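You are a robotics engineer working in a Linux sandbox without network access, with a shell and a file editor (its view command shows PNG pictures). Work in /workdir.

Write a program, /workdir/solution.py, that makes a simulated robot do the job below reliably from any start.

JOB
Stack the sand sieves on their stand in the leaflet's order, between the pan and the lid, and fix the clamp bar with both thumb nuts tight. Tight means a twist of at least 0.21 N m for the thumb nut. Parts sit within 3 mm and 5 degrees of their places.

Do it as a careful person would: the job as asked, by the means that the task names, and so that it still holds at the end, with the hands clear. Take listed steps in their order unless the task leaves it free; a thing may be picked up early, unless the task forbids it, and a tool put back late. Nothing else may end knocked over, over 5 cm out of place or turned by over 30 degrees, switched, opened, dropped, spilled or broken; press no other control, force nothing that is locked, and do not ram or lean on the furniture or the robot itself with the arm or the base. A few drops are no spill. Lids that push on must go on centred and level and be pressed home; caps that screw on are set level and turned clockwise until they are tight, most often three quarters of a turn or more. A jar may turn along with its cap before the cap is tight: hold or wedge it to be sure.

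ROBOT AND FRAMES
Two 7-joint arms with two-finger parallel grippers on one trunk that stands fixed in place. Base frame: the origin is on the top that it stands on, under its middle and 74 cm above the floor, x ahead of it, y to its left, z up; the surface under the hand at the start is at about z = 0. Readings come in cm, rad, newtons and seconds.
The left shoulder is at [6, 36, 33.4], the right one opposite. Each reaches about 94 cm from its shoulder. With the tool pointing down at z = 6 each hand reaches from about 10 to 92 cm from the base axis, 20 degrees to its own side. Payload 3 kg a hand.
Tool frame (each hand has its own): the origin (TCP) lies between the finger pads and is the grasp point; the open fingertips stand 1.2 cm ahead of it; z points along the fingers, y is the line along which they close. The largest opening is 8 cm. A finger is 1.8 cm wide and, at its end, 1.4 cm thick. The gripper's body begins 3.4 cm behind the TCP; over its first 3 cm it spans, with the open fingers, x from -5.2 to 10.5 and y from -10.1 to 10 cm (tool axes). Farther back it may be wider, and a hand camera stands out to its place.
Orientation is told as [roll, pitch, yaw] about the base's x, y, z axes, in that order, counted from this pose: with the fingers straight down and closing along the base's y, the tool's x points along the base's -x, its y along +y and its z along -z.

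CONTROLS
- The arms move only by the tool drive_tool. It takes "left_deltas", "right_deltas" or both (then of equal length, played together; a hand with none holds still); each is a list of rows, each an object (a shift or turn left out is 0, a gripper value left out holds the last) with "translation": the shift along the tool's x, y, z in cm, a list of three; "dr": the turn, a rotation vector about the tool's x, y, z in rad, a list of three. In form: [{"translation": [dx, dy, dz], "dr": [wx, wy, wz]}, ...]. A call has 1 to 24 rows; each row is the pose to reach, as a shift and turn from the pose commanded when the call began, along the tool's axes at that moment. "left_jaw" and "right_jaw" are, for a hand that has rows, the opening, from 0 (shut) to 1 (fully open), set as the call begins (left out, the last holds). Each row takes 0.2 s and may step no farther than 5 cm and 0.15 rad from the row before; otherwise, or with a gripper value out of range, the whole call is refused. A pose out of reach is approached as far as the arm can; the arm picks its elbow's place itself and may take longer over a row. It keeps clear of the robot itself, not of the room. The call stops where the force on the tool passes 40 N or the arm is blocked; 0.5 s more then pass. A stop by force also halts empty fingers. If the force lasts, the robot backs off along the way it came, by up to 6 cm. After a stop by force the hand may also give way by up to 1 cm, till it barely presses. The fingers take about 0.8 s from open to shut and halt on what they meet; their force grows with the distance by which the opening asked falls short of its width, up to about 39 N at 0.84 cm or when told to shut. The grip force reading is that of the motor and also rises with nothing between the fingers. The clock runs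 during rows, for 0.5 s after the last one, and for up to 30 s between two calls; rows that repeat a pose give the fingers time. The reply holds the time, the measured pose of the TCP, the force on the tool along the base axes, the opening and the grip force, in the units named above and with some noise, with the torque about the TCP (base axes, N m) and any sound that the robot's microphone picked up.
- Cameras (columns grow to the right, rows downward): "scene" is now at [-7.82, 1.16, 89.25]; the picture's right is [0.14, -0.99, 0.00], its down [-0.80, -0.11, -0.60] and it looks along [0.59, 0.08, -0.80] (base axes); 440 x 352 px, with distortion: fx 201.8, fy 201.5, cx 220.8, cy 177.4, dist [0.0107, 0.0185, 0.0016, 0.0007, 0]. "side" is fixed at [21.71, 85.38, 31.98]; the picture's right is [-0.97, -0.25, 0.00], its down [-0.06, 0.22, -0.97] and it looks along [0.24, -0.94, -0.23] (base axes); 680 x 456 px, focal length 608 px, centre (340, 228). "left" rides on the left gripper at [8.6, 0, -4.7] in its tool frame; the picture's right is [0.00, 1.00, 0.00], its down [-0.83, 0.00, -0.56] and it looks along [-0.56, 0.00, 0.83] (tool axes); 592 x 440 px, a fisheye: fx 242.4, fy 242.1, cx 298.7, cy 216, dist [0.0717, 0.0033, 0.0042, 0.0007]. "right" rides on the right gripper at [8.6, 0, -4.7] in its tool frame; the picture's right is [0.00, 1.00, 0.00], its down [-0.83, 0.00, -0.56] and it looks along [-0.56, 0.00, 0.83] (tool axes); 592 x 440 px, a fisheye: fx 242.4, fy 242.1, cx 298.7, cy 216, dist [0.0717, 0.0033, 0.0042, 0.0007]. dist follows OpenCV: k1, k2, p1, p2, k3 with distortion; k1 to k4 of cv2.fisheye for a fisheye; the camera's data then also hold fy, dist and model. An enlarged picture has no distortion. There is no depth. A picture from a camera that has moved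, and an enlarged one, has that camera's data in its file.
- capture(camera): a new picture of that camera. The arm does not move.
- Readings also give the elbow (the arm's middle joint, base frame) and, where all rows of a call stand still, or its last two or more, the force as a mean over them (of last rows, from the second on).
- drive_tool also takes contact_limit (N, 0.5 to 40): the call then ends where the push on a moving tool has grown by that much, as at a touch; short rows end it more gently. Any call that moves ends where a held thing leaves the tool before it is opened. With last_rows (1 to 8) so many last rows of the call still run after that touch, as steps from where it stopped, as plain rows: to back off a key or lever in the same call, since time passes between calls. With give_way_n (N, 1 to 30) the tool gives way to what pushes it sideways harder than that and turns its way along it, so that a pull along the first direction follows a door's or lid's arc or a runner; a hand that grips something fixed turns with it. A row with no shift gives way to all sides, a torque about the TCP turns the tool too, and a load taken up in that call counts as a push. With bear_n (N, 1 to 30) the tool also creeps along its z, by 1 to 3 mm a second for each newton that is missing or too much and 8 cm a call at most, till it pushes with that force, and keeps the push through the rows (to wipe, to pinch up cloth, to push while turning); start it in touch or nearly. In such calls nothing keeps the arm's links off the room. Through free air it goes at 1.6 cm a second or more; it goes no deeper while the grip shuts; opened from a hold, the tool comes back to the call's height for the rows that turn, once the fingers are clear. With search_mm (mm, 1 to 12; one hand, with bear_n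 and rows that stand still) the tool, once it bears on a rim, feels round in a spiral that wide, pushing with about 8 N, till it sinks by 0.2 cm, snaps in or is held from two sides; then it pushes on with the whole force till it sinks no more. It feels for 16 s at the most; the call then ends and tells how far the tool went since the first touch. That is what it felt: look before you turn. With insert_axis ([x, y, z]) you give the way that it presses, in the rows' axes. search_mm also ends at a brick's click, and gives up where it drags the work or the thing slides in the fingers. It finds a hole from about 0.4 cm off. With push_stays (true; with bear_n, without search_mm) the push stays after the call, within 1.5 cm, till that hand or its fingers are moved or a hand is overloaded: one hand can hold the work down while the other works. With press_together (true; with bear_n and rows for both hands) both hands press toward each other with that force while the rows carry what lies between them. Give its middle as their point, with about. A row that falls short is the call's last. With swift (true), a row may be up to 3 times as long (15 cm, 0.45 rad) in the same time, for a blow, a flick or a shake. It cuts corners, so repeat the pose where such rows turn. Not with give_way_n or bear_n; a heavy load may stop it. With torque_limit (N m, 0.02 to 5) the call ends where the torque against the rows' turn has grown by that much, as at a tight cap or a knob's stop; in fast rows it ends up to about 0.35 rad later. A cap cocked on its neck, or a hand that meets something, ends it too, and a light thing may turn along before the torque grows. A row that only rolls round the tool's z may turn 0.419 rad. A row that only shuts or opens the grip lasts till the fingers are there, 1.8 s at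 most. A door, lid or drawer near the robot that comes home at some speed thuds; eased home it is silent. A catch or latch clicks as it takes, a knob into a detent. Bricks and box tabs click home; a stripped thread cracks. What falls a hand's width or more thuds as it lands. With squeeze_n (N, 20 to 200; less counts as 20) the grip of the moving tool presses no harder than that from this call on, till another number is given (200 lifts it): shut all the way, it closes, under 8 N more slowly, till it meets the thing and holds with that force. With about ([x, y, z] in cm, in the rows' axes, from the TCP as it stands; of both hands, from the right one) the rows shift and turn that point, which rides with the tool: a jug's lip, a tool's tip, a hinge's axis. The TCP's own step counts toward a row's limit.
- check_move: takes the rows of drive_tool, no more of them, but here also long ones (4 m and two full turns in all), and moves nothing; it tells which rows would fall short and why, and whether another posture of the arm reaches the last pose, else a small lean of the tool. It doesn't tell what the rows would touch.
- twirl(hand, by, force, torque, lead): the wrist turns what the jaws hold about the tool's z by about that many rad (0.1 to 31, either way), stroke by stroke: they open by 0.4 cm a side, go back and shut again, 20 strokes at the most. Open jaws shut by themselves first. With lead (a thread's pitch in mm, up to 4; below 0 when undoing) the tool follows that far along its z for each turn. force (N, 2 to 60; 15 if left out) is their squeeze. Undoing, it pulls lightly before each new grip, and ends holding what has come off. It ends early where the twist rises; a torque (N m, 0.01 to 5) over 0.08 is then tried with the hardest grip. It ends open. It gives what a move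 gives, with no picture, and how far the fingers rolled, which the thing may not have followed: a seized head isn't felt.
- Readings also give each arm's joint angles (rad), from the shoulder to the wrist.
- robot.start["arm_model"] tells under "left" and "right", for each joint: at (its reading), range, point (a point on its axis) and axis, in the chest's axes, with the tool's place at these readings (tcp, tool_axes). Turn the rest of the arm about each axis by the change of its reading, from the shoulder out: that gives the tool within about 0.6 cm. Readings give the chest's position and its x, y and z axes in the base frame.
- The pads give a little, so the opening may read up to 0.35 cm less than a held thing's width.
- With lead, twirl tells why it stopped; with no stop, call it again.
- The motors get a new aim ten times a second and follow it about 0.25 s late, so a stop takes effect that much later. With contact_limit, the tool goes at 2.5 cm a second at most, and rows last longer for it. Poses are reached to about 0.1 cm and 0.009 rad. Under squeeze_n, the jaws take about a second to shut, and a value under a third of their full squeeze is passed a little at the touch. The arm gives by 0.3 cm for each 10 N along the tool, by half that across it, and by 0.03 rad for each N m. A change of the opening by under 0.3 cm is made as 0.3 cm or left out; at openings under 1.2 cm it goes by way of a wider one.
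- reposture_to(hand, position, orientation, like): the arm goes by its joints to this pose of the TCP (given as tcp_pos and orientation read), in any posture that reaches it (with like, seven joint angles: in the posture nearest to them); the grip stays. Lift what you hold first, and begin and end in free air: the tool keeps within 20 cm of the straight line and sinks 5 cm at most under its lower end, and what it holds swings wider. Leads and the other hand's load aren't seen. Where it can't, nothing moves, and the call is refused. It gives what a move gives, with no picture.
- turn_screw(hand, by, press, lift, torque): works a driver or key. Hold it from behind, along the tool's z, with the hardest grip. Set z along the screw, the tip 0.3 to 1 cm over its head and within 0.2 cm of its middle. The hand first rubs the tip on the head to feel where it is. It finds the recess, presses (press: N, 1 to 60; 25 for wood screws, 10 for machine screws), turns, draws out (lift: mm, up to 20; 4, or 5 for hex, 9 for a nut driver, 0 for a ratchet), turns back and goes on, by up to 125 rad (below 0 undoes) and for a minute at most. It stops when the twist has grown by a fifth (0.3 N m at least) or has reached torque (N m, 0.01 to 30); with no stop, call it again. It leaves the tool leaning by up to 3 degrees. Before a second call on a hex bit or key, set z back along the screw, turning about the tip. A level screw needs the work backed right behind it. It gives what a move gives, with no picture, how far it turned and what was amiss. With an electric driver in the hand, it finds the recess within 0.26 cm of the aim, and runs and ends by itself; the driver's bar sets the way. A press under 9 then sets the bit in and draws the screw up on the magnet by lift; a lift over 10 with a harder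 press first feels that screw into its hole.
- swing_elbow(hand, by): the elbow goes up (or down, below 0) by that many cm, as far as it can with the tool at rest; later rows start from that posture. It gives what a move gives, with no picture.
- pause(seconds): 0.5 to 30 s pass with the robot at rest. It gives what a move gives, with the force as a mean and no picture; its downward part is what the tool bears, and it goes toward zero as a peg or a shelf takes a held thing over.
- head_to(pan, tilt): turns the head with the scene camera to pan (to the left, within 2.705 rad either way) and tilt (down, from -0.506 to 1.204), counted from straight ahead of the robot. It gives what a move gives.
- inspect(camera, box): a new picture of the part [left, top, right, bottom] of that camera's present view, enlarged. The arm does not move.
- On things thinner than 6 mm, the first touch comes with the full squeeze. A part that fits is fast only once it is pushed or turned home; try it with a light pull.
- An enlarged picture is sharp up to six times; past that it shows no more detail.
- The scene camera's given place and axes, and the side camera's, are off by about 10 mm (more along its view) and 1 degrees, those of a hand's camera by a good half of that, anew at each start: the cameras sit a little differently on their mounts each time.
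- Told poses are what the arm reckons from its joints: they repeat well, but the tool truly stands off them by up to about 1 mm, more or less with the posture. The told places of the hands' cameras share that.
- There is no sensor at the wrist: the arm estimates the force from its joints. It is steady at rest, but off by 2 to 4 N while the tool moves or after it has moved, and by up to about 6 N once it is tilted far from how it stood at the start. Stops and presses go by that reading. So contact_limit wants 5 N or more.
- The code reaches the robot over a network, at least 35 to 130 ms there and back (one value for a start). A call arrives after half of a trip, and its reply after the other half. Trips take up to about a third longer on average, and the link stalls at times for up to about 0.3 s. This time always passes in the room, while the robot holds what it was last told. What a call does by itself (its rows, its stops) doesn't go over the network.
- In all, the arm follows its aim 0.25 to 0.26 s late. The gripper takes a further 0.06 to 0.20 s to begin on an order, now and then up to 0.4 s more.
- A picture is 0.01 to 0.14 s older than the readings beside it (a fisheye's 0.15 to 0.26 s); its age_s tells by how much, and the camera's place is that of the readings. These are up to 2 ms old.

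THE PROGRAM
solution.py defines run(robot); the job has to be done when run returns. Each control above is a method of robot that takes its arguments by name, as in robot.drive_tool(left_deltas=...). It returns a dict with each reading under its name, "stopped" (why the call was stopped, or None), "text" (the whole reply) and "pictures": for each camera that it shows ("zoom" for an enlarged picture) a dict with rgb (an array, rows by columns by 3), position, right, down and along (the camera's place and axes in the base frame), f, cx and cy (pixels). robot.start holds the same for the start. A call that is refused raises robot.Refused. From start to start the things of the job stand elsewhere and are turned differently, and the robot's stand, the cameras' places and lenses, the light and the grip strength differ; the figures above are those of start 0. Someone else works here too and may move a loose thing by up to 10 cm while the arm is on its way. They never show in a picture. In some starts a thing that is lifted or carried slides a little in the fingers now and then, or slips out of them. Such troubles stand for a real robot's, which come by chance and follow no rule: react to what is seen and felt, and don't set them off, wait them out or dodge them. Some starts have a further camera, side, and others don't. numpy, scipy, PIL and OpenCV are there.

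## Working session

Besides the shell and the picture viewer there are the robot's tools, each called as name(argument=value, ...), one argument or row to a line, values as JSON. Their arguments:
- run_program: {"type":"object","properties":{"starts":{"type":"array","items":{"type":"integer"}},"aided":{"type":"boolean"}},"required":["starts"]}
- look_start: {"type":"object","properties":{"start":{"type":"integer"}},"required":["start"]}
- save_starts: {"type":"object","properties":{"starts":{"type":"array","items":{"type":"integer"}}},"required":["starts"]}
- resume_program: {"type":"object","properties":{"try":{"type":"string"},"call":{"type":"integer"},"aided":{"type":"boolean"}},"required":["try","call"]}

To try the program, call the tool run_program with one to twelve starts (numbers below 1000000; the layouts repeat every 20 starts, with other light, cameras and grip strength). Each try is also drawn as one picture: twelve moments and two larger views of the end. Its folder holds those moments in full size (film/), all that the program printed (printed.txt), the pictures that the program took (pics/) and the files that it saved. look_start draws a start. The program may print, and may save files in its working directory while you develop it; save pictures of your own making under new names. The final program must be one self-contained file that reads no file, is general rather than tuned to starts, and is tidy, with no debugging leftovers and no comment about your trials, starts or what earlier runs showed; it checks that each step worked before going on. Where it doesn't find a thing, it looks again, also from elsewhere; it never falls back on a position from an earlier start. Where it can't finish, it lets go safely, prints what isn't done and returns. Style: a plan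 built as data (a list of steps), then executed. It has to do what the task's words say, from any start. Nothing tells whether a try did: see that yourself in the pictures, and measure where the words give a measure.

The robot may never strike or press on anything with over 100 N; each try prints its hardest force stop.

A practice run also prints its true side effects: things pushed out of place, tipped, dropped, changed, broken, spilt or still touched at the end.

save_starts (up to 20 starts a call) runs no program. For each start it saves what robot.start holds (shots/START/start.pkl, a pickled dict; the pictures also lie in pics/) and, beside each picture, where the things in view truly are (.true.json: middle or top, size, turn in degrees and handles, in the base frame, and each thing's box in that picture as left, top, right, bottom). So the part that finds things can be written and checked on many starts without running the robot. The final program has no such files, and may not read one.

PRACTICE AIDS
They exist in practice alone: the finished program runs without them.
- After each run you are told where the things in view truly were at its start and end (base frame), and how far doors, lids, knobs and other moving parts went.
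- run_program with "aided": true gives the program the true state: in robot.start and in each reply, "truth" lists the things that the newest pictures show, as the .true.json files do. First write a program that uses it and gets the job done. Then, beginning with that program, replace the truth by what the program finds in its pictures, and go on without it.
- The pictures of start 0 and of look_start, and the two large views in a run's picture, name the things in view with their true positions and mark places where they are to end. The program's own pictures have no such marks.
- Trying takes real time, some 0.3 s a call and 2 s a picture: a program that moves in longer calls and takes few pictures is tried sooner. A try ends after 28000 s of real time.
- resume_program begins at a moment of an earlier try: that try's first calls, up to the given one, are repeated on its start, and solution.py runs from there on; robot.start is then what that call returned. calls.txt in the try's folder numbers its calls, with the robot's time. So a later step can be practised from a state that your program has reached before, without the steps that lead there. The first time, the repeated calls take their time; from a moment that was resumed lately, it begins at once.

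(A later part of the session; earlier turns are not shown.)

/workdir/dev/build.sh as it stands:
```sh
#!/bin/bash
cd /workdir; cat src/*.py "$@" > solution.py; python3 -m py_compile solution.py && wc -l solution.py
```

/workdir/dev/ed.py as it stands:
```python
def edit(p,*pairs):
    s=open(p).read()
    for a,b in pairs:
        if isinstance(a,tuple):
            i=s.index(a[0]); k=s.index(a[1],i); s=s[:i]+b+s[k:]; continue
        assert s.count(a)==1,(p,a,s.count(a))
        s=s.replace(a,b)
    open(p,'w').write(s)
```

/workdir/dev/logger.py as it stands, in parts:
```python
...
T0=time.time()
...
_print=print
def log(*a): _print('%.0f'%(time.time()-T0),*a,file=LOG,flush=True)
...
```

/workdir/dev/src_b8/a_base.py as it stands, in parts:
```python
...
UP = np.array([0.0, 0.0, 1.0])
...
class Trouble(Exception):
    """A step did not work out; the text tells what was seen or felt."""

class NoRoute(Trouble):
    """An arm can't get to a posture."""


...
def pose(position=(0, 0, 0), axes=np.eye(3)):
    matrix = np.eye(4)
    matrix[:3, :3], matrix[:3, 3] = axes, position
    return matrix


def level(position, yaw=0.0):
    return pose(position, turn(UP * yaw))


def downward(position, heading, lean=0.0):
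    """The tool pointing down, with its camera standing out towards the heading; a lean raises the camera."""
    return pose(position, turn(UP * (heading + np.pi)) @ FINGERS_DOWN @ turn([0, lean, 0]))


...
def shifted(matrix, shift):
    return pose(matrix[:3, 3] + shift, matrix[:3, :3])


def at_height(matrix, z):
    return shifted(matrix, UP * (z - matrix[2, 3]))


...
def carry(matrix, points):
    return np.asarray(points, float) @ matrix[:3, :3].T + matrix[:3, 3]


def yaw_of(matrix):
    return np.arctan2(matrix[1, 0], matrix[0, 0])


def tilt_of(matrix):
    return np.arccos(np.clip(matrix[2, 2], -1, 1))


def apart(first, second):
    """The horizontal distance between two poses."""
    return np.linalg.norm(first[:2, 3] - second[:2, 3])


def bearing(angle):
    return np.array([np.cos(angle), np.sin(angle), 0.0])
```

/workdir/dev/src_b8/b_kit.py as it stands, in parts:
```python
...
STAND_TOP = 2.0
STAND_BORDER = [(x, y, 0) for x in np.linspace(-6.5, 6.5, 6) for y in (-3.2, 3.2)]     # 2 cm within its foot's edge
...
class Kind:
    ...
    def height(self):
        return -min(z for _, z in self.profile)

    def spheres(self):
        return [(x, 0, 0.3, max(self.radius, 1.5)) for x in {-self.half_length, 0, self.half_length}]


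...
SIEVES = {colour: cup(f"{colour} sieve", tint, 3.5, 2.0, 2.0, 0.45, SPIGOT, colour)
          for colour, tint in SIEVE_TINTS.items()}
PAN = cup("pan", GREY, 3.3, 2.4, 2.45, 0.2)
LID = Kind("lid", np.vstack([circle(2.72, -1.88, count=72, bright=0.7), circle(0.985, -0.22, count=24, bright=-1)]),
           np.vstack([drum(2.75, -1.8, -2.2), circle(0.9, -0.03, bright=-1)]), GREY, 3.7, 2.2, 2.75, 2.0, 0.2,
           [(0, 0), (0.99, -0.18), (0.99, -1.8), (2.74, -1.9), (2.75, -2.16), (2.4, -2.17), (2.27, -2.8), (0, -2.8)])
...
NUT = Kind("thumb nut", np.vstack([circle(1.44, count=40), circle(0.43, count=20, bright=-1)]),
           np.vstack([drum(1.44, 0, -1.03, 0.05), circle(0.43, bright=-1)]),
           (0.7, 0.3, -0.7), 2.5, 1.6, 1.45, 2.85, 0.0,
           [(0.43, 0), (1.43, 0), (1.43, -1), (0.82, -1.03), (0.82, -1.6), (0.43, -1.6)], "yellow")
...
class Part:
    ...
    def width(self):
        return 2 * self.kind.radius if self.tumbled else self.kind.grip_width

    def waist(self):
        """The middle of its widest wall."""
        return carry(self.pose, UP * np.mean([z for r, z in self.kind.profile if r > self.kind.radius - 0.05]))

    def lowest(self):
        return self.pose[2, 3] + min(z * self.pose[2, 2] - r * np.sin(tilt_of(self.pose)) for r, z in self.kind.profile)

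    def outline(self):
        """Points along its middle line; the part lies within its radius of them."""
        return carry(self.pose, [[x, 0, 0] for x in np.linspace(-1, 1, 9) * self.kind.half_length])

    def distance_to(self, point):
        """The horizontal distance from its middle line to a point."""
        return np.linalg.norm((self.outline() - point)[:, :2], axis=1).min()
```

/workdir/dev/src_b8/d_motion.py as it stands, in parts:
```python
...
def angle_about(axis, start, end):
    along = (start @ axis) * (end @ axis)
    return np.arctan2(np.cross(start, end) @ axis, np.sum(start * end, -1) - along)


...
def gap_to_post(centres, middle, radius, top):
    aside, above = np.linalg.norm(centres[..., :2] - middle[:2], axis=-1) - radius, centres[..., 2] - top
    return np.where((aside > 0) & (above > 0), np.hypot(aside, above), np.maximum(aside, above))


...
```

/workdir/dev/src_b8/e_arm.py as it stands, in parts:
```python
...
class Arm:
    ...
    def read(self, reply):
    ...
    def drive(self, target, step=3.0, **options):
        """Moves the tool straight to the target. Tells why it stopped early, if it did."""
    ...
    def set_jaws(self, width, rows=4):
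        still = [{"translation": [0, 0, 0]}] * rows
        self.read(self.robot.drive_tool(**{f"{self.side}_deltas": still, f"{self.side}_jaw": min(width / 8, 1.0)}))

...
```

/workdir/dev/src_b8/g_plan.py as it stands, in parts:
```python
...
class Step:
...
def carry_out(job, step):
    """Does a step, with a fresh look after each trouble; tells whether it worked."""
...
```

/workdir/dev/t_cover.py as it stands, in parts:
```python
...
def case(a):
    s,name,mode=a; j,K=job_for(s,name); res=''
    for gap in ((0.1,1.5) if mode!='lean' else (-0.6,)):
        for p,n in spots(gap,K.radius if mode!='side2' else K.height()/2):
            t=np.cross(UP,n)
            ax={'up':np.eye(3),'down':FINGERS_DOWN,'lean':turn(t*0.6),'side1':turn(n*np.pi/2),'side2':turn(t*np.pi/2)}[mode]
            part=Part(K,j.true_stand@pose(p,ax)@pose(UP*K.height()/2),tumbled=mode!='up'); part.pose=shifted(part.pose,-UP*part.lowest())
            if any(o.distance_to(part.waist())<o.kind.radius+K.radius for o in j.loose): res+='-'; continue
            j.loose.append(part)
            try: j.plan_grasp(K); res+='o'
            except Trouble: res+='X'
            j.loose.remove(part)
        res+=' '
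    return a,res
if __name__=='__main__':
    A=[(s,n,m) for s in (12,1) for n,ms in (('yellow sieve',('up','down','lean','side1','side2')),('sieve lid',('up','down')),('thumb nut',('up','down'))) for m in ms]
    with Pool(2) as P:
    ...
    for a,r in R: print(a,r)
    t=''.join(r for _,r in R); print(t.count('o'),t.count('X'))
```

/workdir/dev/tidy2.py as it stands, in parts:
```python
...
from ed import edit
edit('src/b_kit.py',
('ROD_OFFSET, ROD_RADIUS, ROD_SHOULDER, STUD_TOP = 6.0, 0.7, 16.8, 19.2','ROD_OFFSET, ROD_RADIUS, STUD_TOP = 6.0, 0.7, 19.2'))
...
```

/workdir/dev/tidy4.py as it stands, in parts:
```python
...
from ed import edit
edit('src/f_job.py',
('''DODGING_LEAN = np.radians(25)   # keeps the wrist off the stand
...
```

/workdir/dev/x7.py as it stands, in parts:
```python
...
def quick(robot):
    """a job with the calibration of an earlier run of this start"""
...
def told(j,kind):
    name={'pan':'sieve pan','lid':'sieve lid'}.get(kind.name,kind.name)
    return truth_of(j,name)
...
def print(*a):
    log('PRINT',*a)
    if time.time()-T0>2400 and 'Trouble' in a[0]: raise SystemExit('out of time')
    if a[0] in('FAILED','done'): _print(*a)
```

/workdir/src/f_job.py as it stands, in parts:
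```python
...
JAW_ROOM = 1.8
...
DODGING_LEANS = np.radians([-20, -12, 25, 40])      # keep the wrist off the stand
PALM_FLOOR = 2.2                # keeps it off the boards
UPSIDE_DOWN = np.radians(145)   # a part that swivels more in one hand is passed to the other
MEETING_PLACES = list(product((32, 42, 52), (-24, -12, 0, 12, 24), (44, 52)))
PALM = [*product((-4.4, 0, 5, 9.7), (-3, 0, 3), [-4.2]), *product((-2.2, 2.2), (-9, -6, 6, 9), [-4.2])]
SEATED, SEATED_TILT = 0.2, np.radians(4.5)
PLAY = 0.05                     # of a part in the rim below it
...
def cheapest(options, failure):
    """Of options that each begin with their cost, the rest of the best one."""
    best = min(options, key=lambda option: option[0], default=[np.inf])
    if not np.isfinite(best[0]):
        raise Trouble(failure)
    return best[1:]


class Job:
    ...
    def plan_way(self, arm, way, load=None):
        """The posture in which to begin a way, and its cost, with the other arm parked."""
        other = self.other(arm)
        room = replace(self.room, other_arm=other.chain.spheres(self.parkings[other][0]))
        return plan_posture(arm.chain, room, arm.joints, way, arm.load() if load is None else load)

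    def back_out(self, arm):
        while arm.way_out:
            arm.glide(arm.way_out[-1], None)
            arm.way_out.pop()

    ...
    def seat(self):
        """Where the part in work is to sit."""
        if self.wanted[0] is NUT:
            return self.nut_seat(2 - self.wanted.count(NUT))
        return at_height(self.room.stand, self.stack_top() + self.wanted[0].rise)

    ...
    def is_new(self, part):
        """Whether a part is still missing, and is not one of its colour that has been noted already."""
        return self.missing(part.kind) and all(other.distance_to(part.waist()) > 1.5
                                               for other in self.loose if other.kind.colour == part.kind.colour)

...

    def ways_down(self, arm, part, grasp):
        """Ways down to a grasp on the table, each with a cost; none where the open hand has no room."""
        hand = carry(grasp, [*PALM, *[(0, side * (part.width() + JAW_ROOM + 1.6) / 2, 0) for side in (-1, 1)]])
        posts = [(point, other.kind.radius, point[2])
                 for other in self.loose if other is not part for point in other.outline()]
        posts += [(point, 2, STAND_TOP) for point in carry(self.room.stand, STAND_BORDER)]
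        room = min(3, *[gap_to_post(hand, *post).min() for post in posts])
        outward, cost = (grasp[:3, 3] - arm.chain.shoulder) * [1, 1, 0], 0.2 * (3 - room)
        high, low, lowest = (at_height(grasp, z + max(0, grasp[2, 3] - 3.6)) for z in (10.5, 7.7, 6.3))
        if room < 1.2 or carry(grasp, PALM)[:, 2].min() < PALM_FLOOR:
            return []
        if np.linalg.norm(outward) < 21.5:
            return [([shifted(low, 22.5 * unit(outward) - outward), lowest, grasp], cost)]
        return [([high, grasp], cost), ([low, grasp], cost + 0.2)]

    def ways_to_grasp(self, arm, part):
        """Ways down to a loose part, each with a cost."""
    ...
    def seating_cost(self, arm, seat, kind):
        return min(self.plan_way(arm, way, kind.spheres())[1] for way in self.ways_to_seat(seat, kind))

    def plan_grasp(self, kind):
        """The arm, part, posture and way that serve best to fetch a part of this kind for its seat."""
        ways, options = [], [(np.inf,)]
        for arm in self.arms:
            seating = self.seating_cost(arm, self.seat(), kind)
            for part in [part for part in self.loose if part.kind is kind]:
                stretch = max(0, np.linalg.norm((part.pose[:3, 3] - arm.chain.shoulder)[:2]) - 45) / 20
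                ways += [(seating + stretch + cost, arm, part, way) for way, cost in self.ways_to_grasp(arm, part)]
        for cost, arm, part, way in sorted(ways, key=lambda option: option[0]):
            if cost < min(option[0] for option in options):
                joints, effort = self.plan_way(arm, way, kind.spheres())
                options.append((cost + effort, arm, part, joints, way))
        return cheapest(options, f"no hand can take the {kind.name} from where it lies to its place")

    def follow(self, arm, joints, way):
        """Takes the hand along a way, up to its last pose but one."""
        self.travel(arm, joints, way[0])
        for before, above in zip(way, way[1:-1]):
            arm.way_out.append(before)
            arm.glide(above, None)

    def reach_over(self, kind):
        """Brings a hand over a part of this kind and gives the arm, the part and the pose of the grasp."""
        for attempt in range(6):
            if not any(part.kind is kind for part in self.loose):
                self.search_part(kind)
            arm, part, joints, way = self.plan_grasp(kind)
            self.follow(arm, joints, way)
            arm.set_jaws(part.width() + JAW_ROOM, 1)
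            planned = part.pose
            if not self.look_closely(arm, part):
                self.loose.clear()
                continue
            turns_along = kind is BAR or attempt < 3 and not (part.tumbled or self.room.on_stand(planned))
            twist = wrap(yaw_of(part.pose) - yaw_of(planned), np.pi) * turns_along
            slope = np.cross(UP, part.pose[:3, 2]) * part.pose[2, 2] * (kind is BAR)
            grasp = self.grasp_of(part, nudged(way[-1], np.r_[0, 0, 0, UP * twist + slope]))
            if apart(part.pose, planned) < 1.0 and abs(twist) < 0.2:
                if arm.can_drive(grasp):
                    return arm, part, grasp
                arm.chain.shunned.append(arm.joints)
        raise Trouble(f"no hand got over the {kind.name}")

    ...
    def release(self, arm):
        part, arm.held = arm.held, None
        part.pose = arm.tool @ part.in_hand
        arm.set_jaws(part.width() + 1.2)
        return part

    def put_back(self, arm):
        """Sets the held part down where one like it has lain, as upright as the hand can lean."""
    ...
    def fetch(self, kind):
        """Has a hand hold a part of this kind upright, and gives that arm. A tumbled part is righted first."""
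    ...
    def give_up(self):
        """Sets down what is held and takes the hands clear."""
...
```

View /workdir/view/m.png

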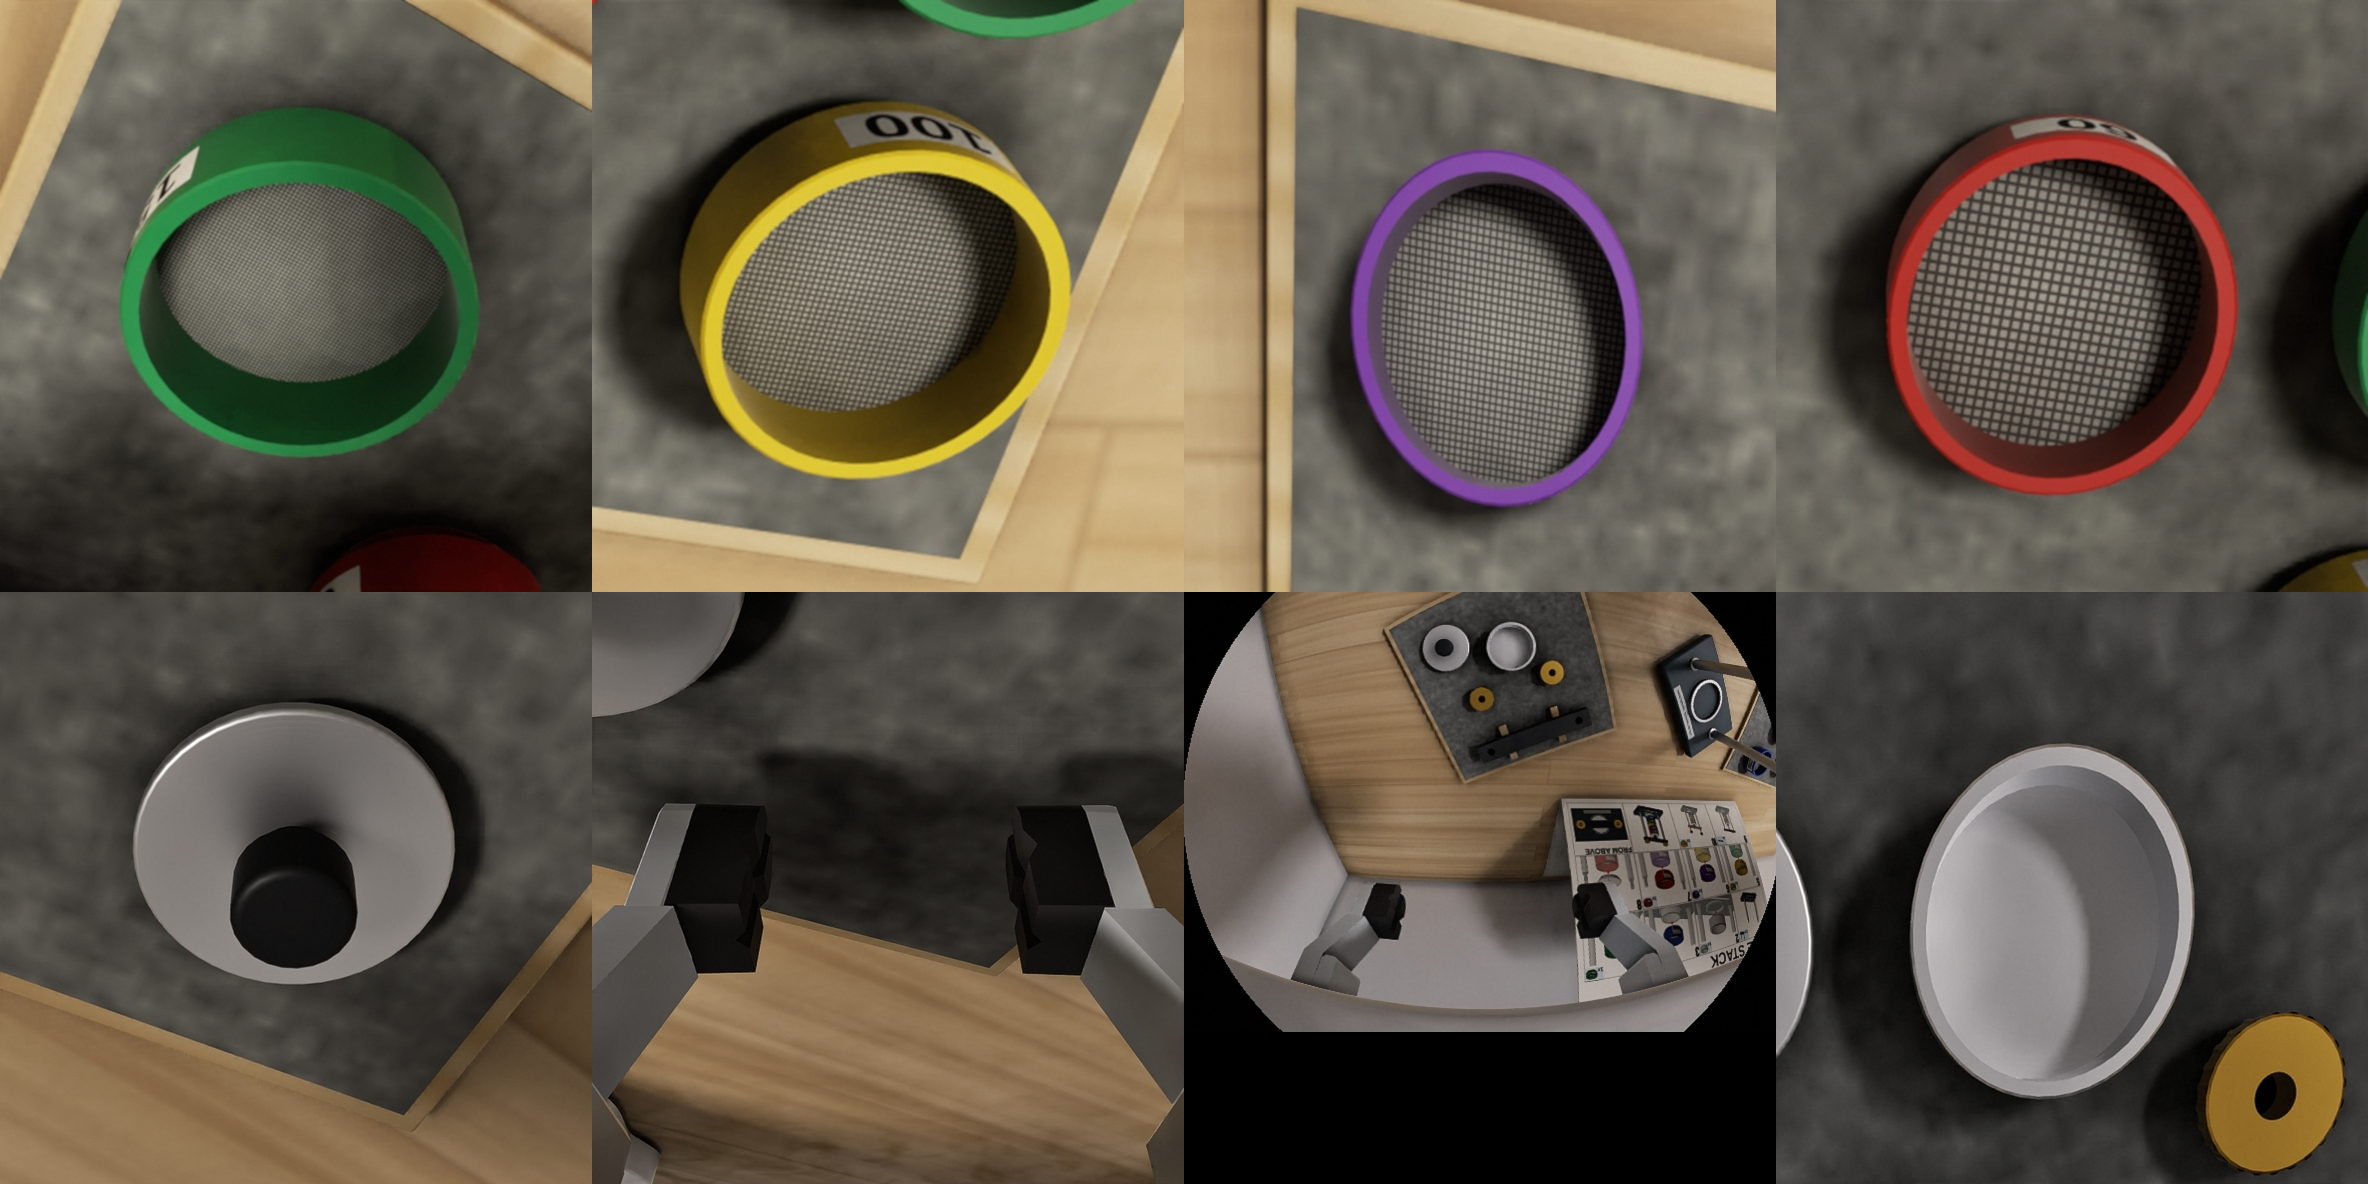

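```bash
cd /workdir && cat > dev/tidy5.py <<'EOF'
import sys; sys.path.insert(0,'dev')
from ed import edit
edit('src/a_base.py',
('''class NoRoute(Trouble):
    """An arm can't get to a posture."""
''','''class NoRoute(Trouble):
    """An arm can't get to where it is wanted."""
'''))
edit('src/b_kit.py',
('''    def lowest(self):
        return self.pose[2, 3] + min(z * self.pose[2, 2] - r * np.sin(tilt_of(self.pose)) for r, z in self.kind.profile)
''','''    def heights(self):
        """Those of its lowest and its highest point."""
        corners = [z * self.pose[2, 2] + side * radius * np.sin(tilt_of(self.pose))
                   for (radius, z), side in product(self.kind.profile, (-1, 1))]
        return self.pose[2, 3] + min(corners), self.pose[2, 3] + max(corners)

    def lowest(self):
        return self.heights()[0]
'''))
edit('src/f_job.py',
('''    if not np.isfinite(best[0]):
        raise Trouble(failure)
''','''    if not np.isfinite(best[0]):
        raise NoRoute(failure)
'''),
('''PALM_FLOOR = 2.2                # keeps it off the boards
''','''DRAG = 5.0
'''),
('''SEATED, SEATED_TILT =''','''PALM_FLOOR = 2.2                # keeps it off the boards
SEATED, SEATED_TILT ='''),
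(('''    def ways_down(self, arm, part, grasp):''','''        outward, cost = (grasp'''),
'''    def room_for(self, points, part, more=()):
        """How far the points keep from the stand's foot and from the other loose parts; 3 cm at most."""
        posts = [(point, other.kind.radius, point[2])
                 for other in [*self.loose, *more] if other is not part for point in other.outline()]
        posts += [(point, 2, STAND_TOP) for point in carry(self.room.stand, STAND_BORDER)]
        return min(3, *[gap_to_post(points, *post).min() for post in posts])

    def ways_down(self, arm, part, grasp, shut=False):
        """Ways down to a grasp on the table, each with a cost; none where the hand has no room."""
        fingers = [] if shut else [(0, side * (part.width() + JAW_ROOM + 1.6) / 2, 0) for side in (-1, 1)]
        room = self.room_for(carry(grasp, [*PALM, *fingers]), part)
'''),
(('''    def plan_grasp(self, kind):''','''    def follow('''),
'''    def best_way(self, ways, load, failure):
        """Of ways given as (cost, arm, part, way), the arm, part, first posture and way that serve best."""
        options = [(np.inf,)]
        for cost, arm, part, way in sorted(ways, key=lambda option: option[0]):
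            if cost < min(option[0] for option in options):
                joints, effort = self.plan_way(arm, way, load)
                options.append((cost + effort, arm, part, joints, way))
        return cheapest(options, failure)

    def plan_grasp(self, kind):
        """The best way to fetch a part of this kind for its seat."""
        ways = []
        for arm in self.arms:
            seating = self.seating_cost(arm, self.seat(), kind)
            for part in [part for part in self.loose if part.kind is kind]:
                stretch = max(0, np.linalg.norm((part.pose[:3, 3] - arm.chain.shoulder)[:2]) - 45) / 20
                ways += [(seating + stretch + cost, arm, part, way) for way, cost in self.ways_to_grasp(arm, part)]
        return self.best_way(ways, kind.spheres(), f"no hand can take the {kind.name} from where it lies to its place")

    def plan_drag(self, part):
        """The best way to set the fingertips on a part and draw it to where there is more room."""
        ways, middle = [], part.waist() * [1, 1, 0]
        for direction in yaw_of(self.room.stand) + np.radians(np.arange(0, 360, 45)):
            drag = DRAG * bearing(direction)
            if self.room_for(middle + drag / 2, part) > min(self.room_for(middle, part), part.kind.radius) - 0.3:
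                crowding = min(12, *[other.distance_to(middle + drag) for other in self.homes + self.loose if other is not part])
                choice = self.random.uniform(0, 2) - crowding / 2
                for arm, heading, lean in product(self.arms, np.radians(np.arange(0, 360, 15)), DODGING_LEANS):
                    tool = downward(middle + UP * (part.heights()[1] - 0.6), heading, lean) @ pose(-1.2 * UP)
                    if self.ways_down(arm, part, shifted(tool, drag), True):
                        ways += [(choice + cost + abs(lean), arm, part, [*way, shifted(tool, drag)])
                                 for way, cost in self.ways_down(arm, part, tool, True)[:1]]
        return self.best_way(ways, (), f"no hand can get at the {part.kind.name}")

    def drag_out(self, part):
        """Draws a part that no hand can grip a little way along the table."""
        arm, _, joints, (*way, end) = self.plan_drag(part)
        arm.set_jaws(0)
        self.follow(arm, joints, way)
        self.handled.add(part.kind)
        self.loose.remove(part)
        try:
            if arm.drive(way[-1], step=1, contact_limit=7):
                arm.drive(shifted(arm.aim, -0.25 * UP))
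            arm.drive(shifted(arm.aim, (end - way[-1])[:3, 3]), step=0.5, contact_limit=15)
        finally:
            arm.way_out.append(at_height(arm.aim, way[-2][2, 3]))
        self.back_out(arm)

'''),
('''            arm, part, joints, way = self.plan_grasp(kind)
            self.follow''','''            try:
                arm, part, joints, way = self.plan_grasp(kind)
            except NoRoute:
                self.drag_out(next(part for part in self.loose if part.kind is kind))
                continue
            self.follow'''))
edit('dev/t_cover.py',
('''            except Trouble: res+='X'
''','''            except Trouble:
                try:
                    arm,_,q,way=j.plan_drag(part); d=j.true_stand[:3,:3].T@(way[-1]-way[-2])[:3,3]; res+=str(int(round(abs(angle_about(UP,n,d))/np.pi*4)))
                except Trouble: res+='X'
'''))
EOF
python3 dev/tidy5.py; time OMP_NUM_THREADS=1 timeout 575 python3 dev/t_cover.py
```

```text
real	9m35.010s
user	0m0.441s
sys	0m0.124s
```

```bash
cd /workdir && pkill -f t_cover; python3 - <<'EOF'
import sys; sys.path.insert(0,'dev')
from ed import edit
edit('dev/t_cover.py',(("    A=[(s,n,m)","    t=''.join"),'''    A=[(int(s),n,m) for s in sys.argv[1:] for n,ms in (('yellow sieve',('up','lean','side1','side2')),('thumb nut',('up','down'))) for m in ms]
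    R=[]; t0=time.time()
    with Pool(2) as P:
        for a,r in P.imap(case,A,1): print(a,r,'%.0f'%(time.time()-t0),flush=True); R.append((a,r))
'''))
EOF
OMP_NUM_THREADS=1 timeout 570 python3 dev/t_cover.py 12; pkill -f t_cover
```

```text
(12, 'yellow sieve', 'up') o2o2oooooooo o3oooooooooo  62
(12, 'yellow sieve', 'lean') 11oooooooooo  62
(12, 'yellow sieve', 'side1') 2222o2212110 1212o3222102  286
(12, 'yellow sieve', 'side2') XX22ooo1oooo o2oooooooooo  286multiprocessing.pool.RemoteTraceback: 
"""
Traceback (most recent call last):
  File "/workdir/dev/t_cover.py", line 28, in case
    try: j.plan_grasp(K); res+='o'
         ~~~~~~~~~~~~^^^
  File "all", line 1453, in plan_grasp
  File "all", line 1443, in best_way
  File "all", line 1121, in cheapest
NoRoute: no hand can take the thumb nut from where it lies to its place

During handling of the above exception, another exception occurred:

Traceback (most recent call last):
  File "/workdir/dev/t_cover.py", line 31, in case
    arm,_,q,way=j.plan_drag(part); d=j.true_stand[:3,:3].T@(way[-1]-way[-2])[:3,3]; res+=str(int(round(abs(angle_about(UP,n,d))/np.pi*4)))
                ~~~~~~~~~~~^^^^^^
  File "all", line 1461, in plan_drag
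TypeError: 'int' object is not iterable
"""

The above exception was the direct cause of the following exception:

Traceback (most recent call last):
  File "/workdir/dev/t_cover.py", line 40, in <module>
    for a,r in P.imap(case,A,1): print(a,r,'%.0f'%(time.time()-t0),flush=True); R.append((a,r))
               ~~~~~~^^^^^^^^^^
TypeError: 'int' object is not iterable
```

```bash
cd /workdir && python3 - <<'EOF'
import sys; sys.path.insert(0,'dev')
from ed import edit
edit('src/f_job.py',
('def room_for(self, points, part, more=()):','def room_for(self, points, part):'),
('for other in [*self.loose, *more] if other','for other in self.loose if other'),
(('''    def plan_drag(self, part):''','''    def drag_out('''),
'''    def drags(self, part):
        """Shifts along the table that nothing known is in the way of, each with a cost. Boards lie round other parts."""
        middle, others = part.waist() * [1, 1, 0], [other for other in self.homes + self.loose if other is not part]
        for drag in [DRAG * bearing(yaw_of(self.room.stand) + angle) for angle in np.radians(np.arange(0, 360, 45))]:
            if self.room_for(middle + drag / 2, part) > min(self.room_for(middle, part), part.kind.radius) - 0.3:
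                off_boards = min([12, *[other.distance_to(middle + drag) for other in others]])
                off_stand = min(16, apart(pose(middle + drag), self.room.stand))
                yield drag, self.random.uniform(0, 2) - off_boards / 2 - off_stand / 4

    def plan_drag(self, part):
        """The best way to set the fingertips on a part and draw it to where there is more room."""
        ways, drags, touch = [], list(self.drags(part)), [*part.waist()[:2], part.heights()[1] - 0.6]
        for arm, heading, lean in product(self.arms, np.radians(np.arange(0, 360, 15)), DODGING_LEANS):
            tool = downward(touch, heading, lean) @ pose(-1.2 * UP)
            for (way, cost), (drag, more) in product(self.ways_down(arm, part, tool, True)[:1], drags):
                if self.ways_down(arm, part, shifted(tool, drag), True):
                    ways.append((cost + more + abs(lean), arm, part, [*way, shifted(tool, drag)]))
        return self.best_way(ways, (), f"no hand can get at the {part.kind.name}")

'''))
EOF
cat dev/x7.py; ls runs/038_start33 | head -30 | tr '\n' ' '; grep -h SNAP runs/038_start{33,25,21}/log.txt | awk '{printf "%s:%s ",$3,$5}'
```

```text
import glob,gzip
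def quick(robot):
    """a job with the calibration of an earlier run of this start"""
    for f in sorted(glob.glob('/workdir/runs/03[12]_*/snap_5.pkl.gz'))[::-1]:
        d=pickle.load(gzip.open(f))
        if np.allclose(d['start']['pictures']['left']['position'],robot.start['pictures']['left']['position']): break
    else: raise SystemExit('no snapshot')
    j=Job(Logged(robot)); j.clear_hands(); K={k.name:k for k in j.wanted}
    j.room.floor,j.room.stand,j.room.leaflet=d['room']; j.wanted=[K[n] for n in d['wanted']]; j.stud_sides=d['sides']
    for a,x in zip(j.arms,d['arms']): a.mount=x[0]
    return j
def told(j,kind):
    name={'pan':'sieve pan','lid':'sieve lid'}.get(kind.name,kind.name)
    return truth_of(j,name)
def inject(j,rng,chance):
    dropped=set(); hover=Job.hover; recover=Job.recover; search=Job.search_part
    def dropping(self,arm,seat,kind):
        key=ROUND[0]
        if arm.held and key not in dropped and (rng.random()<chance or kind is BAR):
            share=rng.uniform(0.1,0.8); a=arm.aim[:3,3]; b=j.room.stand[:3,3]+[6,0,0]
            p=a*(1-share)+b*share; p[2]=min(26,10+30*share)
            if np.linalg.norm((p-arm.chain.shoulder)[:2])<30: p[0]+=8
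            if not j.visit(arm,downward(p,np.pi)): j.visit(arm,downward(p+[5,0,10],np.pi))
            arm.drive(arm.aim@pose(axes=turn([*rng.uniform(-0.55,0.55,2),0])))
            arm.drive(shifted(arm.aim,[*rng.uniform(-3,3,2),5]),step=2.5,**{arm.side+'_jaw':1.0})
            arm.set_jaws(0,6); j.robot.capture(camera='scene'); print('DROP',kind.name,told(j,kind),j.robot.n)
            snap(j,'drop%d'%len(j.wanted))
        dropped.add(key)
        return hover(self,arm,seat,kind)
    Job.hover=dropping
    for name in ('put_back','hand_over','pick_up','search_part','survey_tumbled'):
        def wrapf(f,name):
            def g(self,*a):
                log('ENTER',name,j.wanted[0].name)
                r=f(self,*a)
                if name in('put_back','hand_over'):
                    j.robot.capture(camera='scene'); print(' ',name,told(j,j.wanted[0]))
                return r
            return g
        setattr(Job,name,wrapf(getattr(Job,name),name))

ROUND=[0]
def run(robot):
    j=quick(robot); rng=np.random.default_rng(7+int(abs(robot.start['left_tcp_pos'][0]*100)))
    inject(j,rng,1); j.stack=j.wanted[:7]; j.wanted=j.wanted[7:]; res=[]
    for n,k in enumerate([BAR,BAR,BAR,NUT,NUT]):
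        ROUND[0]=n
        if k is NUT and j.wanted[0] is BAR: j.stack.append(j.wanted.pop(0))
        if k is BAR and False in res: continue
        if n==4: j.wanted.pop(0)
        log('STEP',n,k.name)
        ok=carry_out(j,Step(k.name,Job.bring)); res.append(ok); print('RESULT',k.name,ok)
        j.give_up(); j.loose.clear()
        for a in j.arms:
            if a.held: a.set_jaws(8); a.held=None
    print('done',res)
ATTEMPTS=4
def print(*a):
    log('PRINT',*a)
    if time.time()-T0>2400 and 'Trouble' in a[0]: raise SystemExit('out of time')
    if a[0] in('FAILED','done'): _print(*a)
calls.txt film film.png log.txt pics printed.txt snap_1.pkl.gz snap_10.pkl.gz snap_11.pkl.gz snap_12.pkl.gz snap_13.pkl.gz snap_14.pkl.gz snap_15.pkl.gz snap_16.pkl.gz snap_17.pkl.gz snap_18.pkl.gz snap_2.pkl.gz snap_3.pkl.gz snap_4.pkl.gz snap_5.pkl.gz snap_6.pkl.gz snap_7.pkl.gz snap_8.pkl.gz snap_9.pkl.gz solution.py 1:3 2:7 3:11 4:43 5:80 6:125 7:199 8:272 9:355 10:396 11:432 12:482 13:523 14:578 15:584 16:648 17:678 18:680 1:4 2:8 3:12 4:43 5:74 6:116 7:211 8:300 9:334 10:368 11:403 12:444 13:485 14:539 15:543 16:602 17:618 18:619 1:4 2:8 3:12 4:46 5:79 6:125 7:166 8:209 9:247 10:282 11:318 12:379 13:416 14:467 15:473 16:529 17:547 18:550 
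```

```bash
cd /workdir && python3 - <<'EOF'
s=open('dev/x7.py').read()
head=s[:s.index('def inject')].replace("03[12]_*","038_*")
open('dev/x8.py','w').write(head+'''
def look(j,tag,K):
    j.robot.capture(camera='scene'); print(' ',tag,K.name,told(j,K),j.robot.n)
def tight(j,K,rng):
    arm=j.fetch(K); homes=j.homes; st=j.room.stand
    for _ in range(8):
        end=rng.random()<0.6; s=rng.choice([-1,1])
        p,n=(np.array([s*(8.25+K.radius),rng.uniform(-2,2),0]),np.array([s,0,0.])) if end else (np.array([rng.uniform(-6,6),s*(5+K.radius),0]),np.array([0,s,0.]))
        n=st[:3,:3]@n; p=carry(st,p); t=np.cross(UP,n)*rng.choice([-1,1]); off=(t*8+n*0.4) if end else n*3.5
        j.homes=[Part(K,level(p+off+UP*K.height()))]
        try: j.put_back(arm); break
        except NoRoute as e: log('SAY place',e)
    j.homes=homes
    if arm.held: return j.put_back(arm)
    part=j.loose[-1]; d=-off*(1+(1.0 if K is not LID and K is not NUT else 0)/np.linalg.norm(off))
    j.drags=lambda part:[(d,0)]
    try: j.drag_out(part)
    except Trouble as e: log('SAY push',e)
    del j.drags
    look(j,'TIGHT target %s'%p.round(1),K)
def wheel(j,K,rng):
    arm=j.fetch(K); home=[h for h in j.homes if h.kind is K][0].pose
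    for _ in range(30):
        tool=downward([*home[:2,3],6.5],rng.uniform(0,6.3),np.radians(rng.uniform(78,90)))
        way=[at_height(tool,16),tool]; q,c=j.plan_way(arm,way)
        pts=carry(tool,[(x,y,-z) for x in(5,-4.5) for y in(-8,0,8) for z in (6,12,18)])
        if np.isfinite(c) and j.room_for(pts,None)>0.7: break
    else: return j.put_back(arm)
    j.follow(arm,q,way); arm.way_out.append(arm.aim); arm.drive(at_height(tool,6.0),contact_limit=8); j.release(arm); j.back_out(arm); look(j,'WHEEL',K)
    FORCE.append(1)
FORCE=[]
_plan=Job.plan_grasp
def plan_forced(self,kind):
    if FORCE: FORCE.pop(); raise NoRoute('forced')
    return _plan(self,kind)
Job.plan_grasp=plan_forced
for name in ('put_back','hand_over','drag_out','grip'):
    def wrapf(f,name):
        def g(self,*a):
            log('ENTER',name,self.wanted[0].name, '%.0f'%np.degrees(np.arcsin(a[2][2,0])) if name=='grip' else '')
            r=f(self,*a)
            if name!='grip': look(self,name,self.wanted[0])
            return r
        return g
    setattr(Job,name,wrapf(getattr(Job,name),name))
def run(robot):
    j=quick(robot); rng=np.random.default_rng(8+int(abs(robot.start['left_tcp_pos'][0]*100))); res=[]
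    S=list(SIEVES.values()); rng.shuffle(S); every=list(j.wanted)
    for K,how in [(S[0],tight),(S[1],wheel),((LID,PAN,NUT)[rng.integers(3)],(tight,wheel)[rng.integers(2)]),(NUT,tight)]:
        j.wanted=list(every); j.wanted.remove(K); j.wanted.insert(0,K); j.stack=every[:8] if K is NUT else []
        log('STEP',K.name,how.__name__)
        try: how(j,K,rng)
        except j.mishaps as e: print('setup failed',e); j.give_up()
        j.loose.clear()
        ok=carry_out(j,Step(K.name,lambda job:job.fetch(K))); res.append((K.name,how.__name__,ok)); print('RESULT',K.name,ok)
        j.give_up(); j.loose.clear(); FORCE.clear()
        for a in j.arms:
            if a.held: a.set_jaws(8); a.held=None
    print('done',res)
ATTEMPTS=3
def print(*a):
    log('PRINT',*a)
    if time.time()-T0>2700 and 'Trouble' in a[0]: raise SystemExit('out of time')
    if a[0] in('FAILED','done'): _print(*a)
''')
EOF
dev/build.sh dev/logger.py dev/x8.py
```

```text
2056 solution.py
```

run_program(
  starts=[22,23,25,27,29,31],
  aided=true,
)

```text
start 22: the program ran to its end; ended at 885 s after 402 calls; force stops 0; side effects: none; picture: runs/041_start22/film.png
truly, at the start (base frame, cm): sieve stand middle [37.5, 0.6, 9.6], turned -81.0 degrees; sieve pan middle [30.2, -22.8, 2.1], turned -107.0 degrees; blue sieve middle [38.4, 21.8, 2.2], turned -97.0 degrees; green sieve middle [27.1, 37.7, 2.2], turned -97.0 degrees; yellow sieve middle [40.1, 36.7, 2.2], turned -97.0 degrees; purple sieve middle [25.5, 23.8, 2.2], turned -97.0 degrees; red sieve middle [33.3, 30.0, 2.2], turned -97.0 degrees; sieve lid middle [25.5, -35.3, 2.3], turned 133.0 degrees; clamp bar middle [41.9, -32.6, 2.3], turned -107.0 degrees; thumb nut middle [37.3, -24.8, 1.7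], turned 153.0 degrees; thumb nut middle [34.2, -35.0, 1.7], turned -107.0 degrees; sieve leaflet middle [61.7, -1.4, 13.3], turned -89.0 degrees; sieve board middle [33.3, 30.0, 0.5], turned -97.0 degrees; clamp board middle [34.3, -30.3, 1.0], turned -107.0 degrees
truly, at the end (base frame, cm): sieve stand middle [37.5, 0.6, 9.6], turned -81.0 degrees; sieve pan middle [30.2, -22.8, 2.1], turned -107.0 degrees; blue sieve middle [38.4, 21.8, 2.2], turned -97.0 degrees; green sieve middle [27.1, 37.8, 2.2], turned -96.0 degrees; yellow sieve middle [40.1, 36.7, 2.2], turned -97.0 degrees; purple sieve middle [25.5, 23.8, 2.2], turned -128.0 degrees; red sieve middle [33.3, 29.9, 2.2], turned 75.0 degrees; sieve lid middle [33.3, 30.0, 4.3], turned -60.0 degrees; clamp bar middle [41.9, -32.6, 2.3], turned -107.0 degrees; thumb nut middle [37.3, -24.8, 1.7], turned 153.0 degrees; thumb nut middle [34.2, -35.0, 1.7], turned -107.0 degrees
done [('purple sieve', 'tight', True), ('red sieve', 'wheel', True), ('lid', 'tight', True), ('thumb nut', 'tight', True)]

start 23: the program ran to its end; ended at 1056 s after 423 calls; force stops 0; side effects: none; picture: runs/041_start23/film.png
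truly, at the start (base frame, cm): sieve stand middle [34.0, 2.2, 9.6], turned -92.0 degrees; sieve pan middle [28.6, -16.3, 2.1], turned 134.0 degrees; blue sieve middle [41.0, 23.3, 2.2], turned -99.0 degrees; green sieve middle [30.4, 39.6, 2.2], turned -99.0 degrees; yellow sieve middle [43.3, 38.1, 2.2], turned -99.0 degrees; purple sieve middle [28.3, 25.8, 2.2], turned -99.0 degrees; red sieve middle [36.3, 31.6, 2.2], turned -99.0 degrees; sieve lid middle [30.1, -28.4, 2.3], turned -91.0 degrees; clamp bar middle [44.2, -22.6, 2.3], turned -91.0 degrees; thumb nut middle [37.5, -18.0, 1.7], turned -91.0 degrees; thumb nut middle [35.6, -28.6, 1.7], turned -3.0 degrees; sieve board middle [36.3, 31.6, 0.5], turned -99.0 degrees; sieve leaflet middle [62.3, 1.5, 13.3], turned -88.0 degrees
truly, at the end (base frame, cm): sieve stand middle [34.0, 2.2, 9.6], turned -92.0 degrees; sieve pan middle [28.5, -16.5, 2.1], turned 134.0 degrees; blue sieve middle [41.0, 23.3, 2.2], turned -147.0 degrees; green sieve middle [30.4, 39.6, 2.2], turned -99.0 degrees; yellow sieve middle [43.4, 38.2, 2.2], turned -107.0 degrees; purple sieve middle [28.3, 25.8, 2.2], turned -99.0 degrees; red sieve middle [36.3, 31.6, 2.2], turned -99.0 degrees; sieve lid middle [30.1, -28.5, 2.3], turned -91.0 degrees; clamp bar middle [44.1, -22.7, 2.3], turned -91.0 degrees; thumb nut middle [37.5, -17.9, 1.7], turned -153.0 degrees; thumb nut middle [35.6, -28.6, 1.7], turned -2.0 degrees
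done [('yellow sieve', 'tight', True), ('blue sieve', 'wheel', True), ('thumb nut', 'wheel', True), ('thumb nut', 'tight', True)]

start 25: the program ran to its end; ended at 1003 s after 469 calls; force stops 0; side effects: none; picture: runs/041_start25/film.png
truly, at the start (base frame, cm): sieve stand middle [31.1, -5.1, 9.6], turned -78.0 degrees; sieve pan middle [30.5, -29.0, 2.1], turned -85.0 degrees; blue sieve middle [41.3, 14.6, 2.2], turned 45.0 degrees; green sieve middle [27.3, 29.9, 2.2], turned 40.0 degrees; yellow sieve middle [39.9, 33.1, 2.2], turned 19.0 degrees; purple sieve middle [31.8, 14.8, 2.2], turned 13.0 degrees; red sieve middle [35.7, 22.7, 2.2], turned -81.0 degrees; sieve lid middle [30.4, -41.2, 2.3], turned -10.0 degrees; clamp bar middle [44.9, -33.7, 2.3], turned -85.0 degrees; thumb nut middle [37.9, -29.8, 1.7], turned -85.0 degrees; thumb nut middle [39.8, -40.5, 1.7], turned -156.0 degrees; sieve leaflet middle [63.1, -5.1, 13.3], turned -90.0 degrees; clamp board middle [37.0, -34.4, 1.0], turned -85.0 degrees; sieve board middle [35.7, 22.7, 0.5], turned -81.0 degrees
truly, at the end (base frame, cm): sieve stand middle [31.1, -5.1, 9.6], turned -78.0 degrees; sieve pan middle [30.5, -29.0, 2.1], turned -85.0 degrees; blue sieve middle [41.3, 14.5, 2.2], turned -63.0 degrees; green sieve middle [27.4, 29.9, 2.2], turned 128.0 degrees; yellow sieve middle [39.9, 33.1, 2.2], turned 19.0 degrees; purple sieve middle [31.8, 14.8, 2.2], turned 13.0 degrees; red sieve middle [35.7, 22.7, 2.2], turned -81.0 degrees; sieve lid middle [30.4, -41.2, 2.3], turned -10.0 degrees; clamp bar middle [44.9, -33.7, 2.3], turned -85.0 degrees; thumb nut middle [22.0, -10.2, 0.8], turned -87.0 degrees; thumb nut middle [39.8, -40.5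, 1.7], turned 62.0 degrees
done [('green sieve', 'tight', True), ('blue sieve', 'wheel', True), ('thumb nut', 'tight', True), ('thumb nut', 'tight', True)]

start 27: the program ran to its end; ended at 917 s after 408 calls; force stops 1, the hardest at 40 N; side effects: none; picture: runs/041_start27/film.png
truly, at the start (base frame, cm): sieve stand middle [27.0, 10.2, 9.6], turned -76.0 degrees; sieve pan middle [31.4, -12.0, 2.1], turned -97.0 degrees; blue sieve middle [38.4, 29.9, 2.2], turned -99.0 degrees; green sieve middle [27.8, 46.2, 2.2], turned -99.0 degrees; yellow sieve middle [40.7, 44.7, 2.2], turned -99.0 degrees; purple sieve middle [25.6, 32.4, 2.2], turned -99.0 degrees; red sieve middle [33.6, 38.2, 2.2], turned -99.0 degrees; sieve lid middle [30.0, -23.9, 2.3], turned -97.0 degrees; clamp bar middle [42.6, -20.5, 2.3], turned -103.0 degrees; thumb nut middle [38.5, -14.3, 1.7], turned -97.0 degrees; thumb nut middle [37.4, -23.3, 1.7], turned -97.0 degrees; sieve leaflet middle [63.0, 9.5, 13.3], turned -90.0 degrees; clamp board middle [36.7, -18.6, 1.0], turned -97.0 degrees; sieve board middle [33.6, 38.2, 0.5], turned -99.0 degrees
truly, at the end (base frame, cm): sieve stand middle [27.0, 10.2, 9.6], turned -76.0 degrees; sieve pan middle [31.4, -12.0, 2.1], turned -97.0 degrees; blue sieve middle [38.6, 30.1, 2.2], turned -147.0 degrees; green sieve middle [27.8, 46.2, 2.2], turned -99.0 degrees; yellow sieve middle [40.6, 44.7, 2.2], turned -98.0 degrees; purple sieve middle [25.6, 32.4, 2.2], turned -99.0 degrees; red sieve middle [38.5, 30.0, 4.2], turned 22.0 degrees; sieve lid middle [30.0, -23.9, 2.3], turned -97.0 degrees; clamp bar middle [42.6, -20.5, 2.3], turned -103.0 degrees; thumb nut middle [36.2, -16.4, 1.7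], turned -6.0 degrees; thumb nut middle [38.5, -14.3, 1.7], turned 104.0 degrees
done [('blue sieve', 'tight', True), ('red sieve', 'wheel', True), ('thumb nut', 'wheel', True), ('thumb nut', 'tight', True)]

start 29: the program crashed; ended at 3170 s after 1066 calls; force stops 0; side effects: sv pan is still touched; picture: runs/041_start29/film.png
truly, at the start (base frame, cm): sieve stand middle [37.8, -9.7, 9.6], turned -87.0 degrees; sieve pan middle [26.5, -35.7, 2.1], turned -64.0 degrees; blue sieve middle [41.6, 11.1, 2.2], turned -91.0 degrees; green sieve middle [30.4, 26.7, 2.2], turned 88.0 degrees; yellow sieve middle [42.0, 28.0, 2.2], turned 107.0 degrees; purple sieve middle [28.7, 11.9, 2.2], turned -91.0 degrees; red sieve middle [35.8, 18.7, 2.2], turned -91.0 degrees; sieve lid middle [31.8, -46.5, 2.3], turned -64.0 degrees; clamp bar middle [43.8, -35.3, 2.1], turned 89.0 degrees; thumb nut middle [33.7, -33.8, 1.7], turned -64.0 degrees; thumb nut middle [36.8, -40.6, 1.7], turned 158.0 degrees; sieve leaflet middle [62.1, -17.2, 13.3], turned -91.0 degrees; sieve board middle [35.8, 18.7, 0.5], turned -91.0 degrees; clamp board middle [34.5, -38.4, 1.0], turned -64.0 degrees
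truly, at the end (base frame, cm): sieve stand middle [37.8, -9.7, 9.6], turned -87.0 degrees; sieve pan middle [36.0, -46.0, 49.1], turned 48.0 degrees; blue sieve middle [41.6, 11.1, 2.2], turned -5.0 degrees; green sieve middle [30.4, 26.7, 2.2], turned 88.0 degrees; yellow sieve middle [42.0, 28.0, 2.2], turned 107.0 degrees; purple sieve middle [28.7, 11.9, 2.2], turned -91.0 degrees; red sieve middle [41.7, 11.1, 4.2], turned 157.0 degrees; sieve lid middle [31.8, -46.5, 2.3], turned -64.0 degrees; clamp bar middle [43.8, -35.3, 2.1], turned 89.0 degrees; thumb nut middle [33.7, -33.8, 1.7], turned -64.0 degrees; thumb nut middle [36.8, -40.6, 1.7], turned 158.0 degrees; sieve board middle [35.8, 18.7, 0.5], turned -91.0 degrees; sieve leaflet middle [62.3, -17.2, 13.3], turned -91.0 degrees
out of time

start 31: the program ran to its end; ended at 723 s after 336 calls; force stops 3, the hardest at 40 N; side effects: none; picture: runs/041_start31/film.png
truly, at the start (base frame, cm): sieve stand middle [32.7, -1.0, 9.6], turned -101.0 degrees; sieve pan middle [28.7, -21.1, 2.1], turned -81.0 degrees; blue sieve middle [43.1, 20.6, 2.2], turned -86.0 degrees; green sieve middle [28.2, 32.6, 2.2], turned -31.0 degrees; yellow sieve middle [43.7, 34.1, 2.2], turned 9.0 degrees; purple sieve middle [30.1, 20.1, 2.2], turned -86.0 degrees; red sieve middle [36.5, 27.6, 2.2], turned -86.0 degrees; sieve lid middle [29.8, -34.0, 2.3], turned 9.0 degrees; clamp bar middle [43.4, -25.0, 2.3], turned -81.0 degrees; thumb nut middle [36.1, -21.5, 1.7], turned -81.0 degrees; thumb nut middle [37.5, -30.4, 1.7], turned -81.0 degrees; sieve leaflet middle [62.7, -0.6, 13.3], turned -91.0 degrees; sieve board middle [36.5, 27.6, 0.5], turned -86.0 degrees; clamp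 board middle [35.5, -26.2, 1.0], turned -81.0 degrees
truly, at the end (base frame, cm): sieve stand middle [32.7, -1.0, 9.6], turned -101.0 degrees; sieve pan middle [28.7, -21.1, 2.1], turned -81.0 degrees; blue sieve middle [43.1, 20.6, 2.2], turned -86.0 degrees; green sieve middle [28.2, 32.6, 2.2], turned -31.0 degrees; yellow sieve middle [43.7, 34.1, 2.2], turned 118.0 degrees; purple sieve middle [30.1, 20.1, 2.2], turned -86.0 degrees; red sieve middle [36.5, 27.7, 2.2], turned -78.0 degrees; sieve lid middle [29.8, -34.0, 2.3], turned 9.0 degrees; clamp bar middle [43.4, -25.0, 2.3], turned -81.0 degrees; thumb nut middle [21.8, -9.2, 0.8], turned -12.0 degrees; thumb nut middle [37.5, -30.4, 1.7], turned -81.0 degrees
done [('red sieve', 'tight', True), ('yellow sieve', 'wheel', True), ('thumb nut', 'tight', True), ('thumb nut', 'tight', False)]
```

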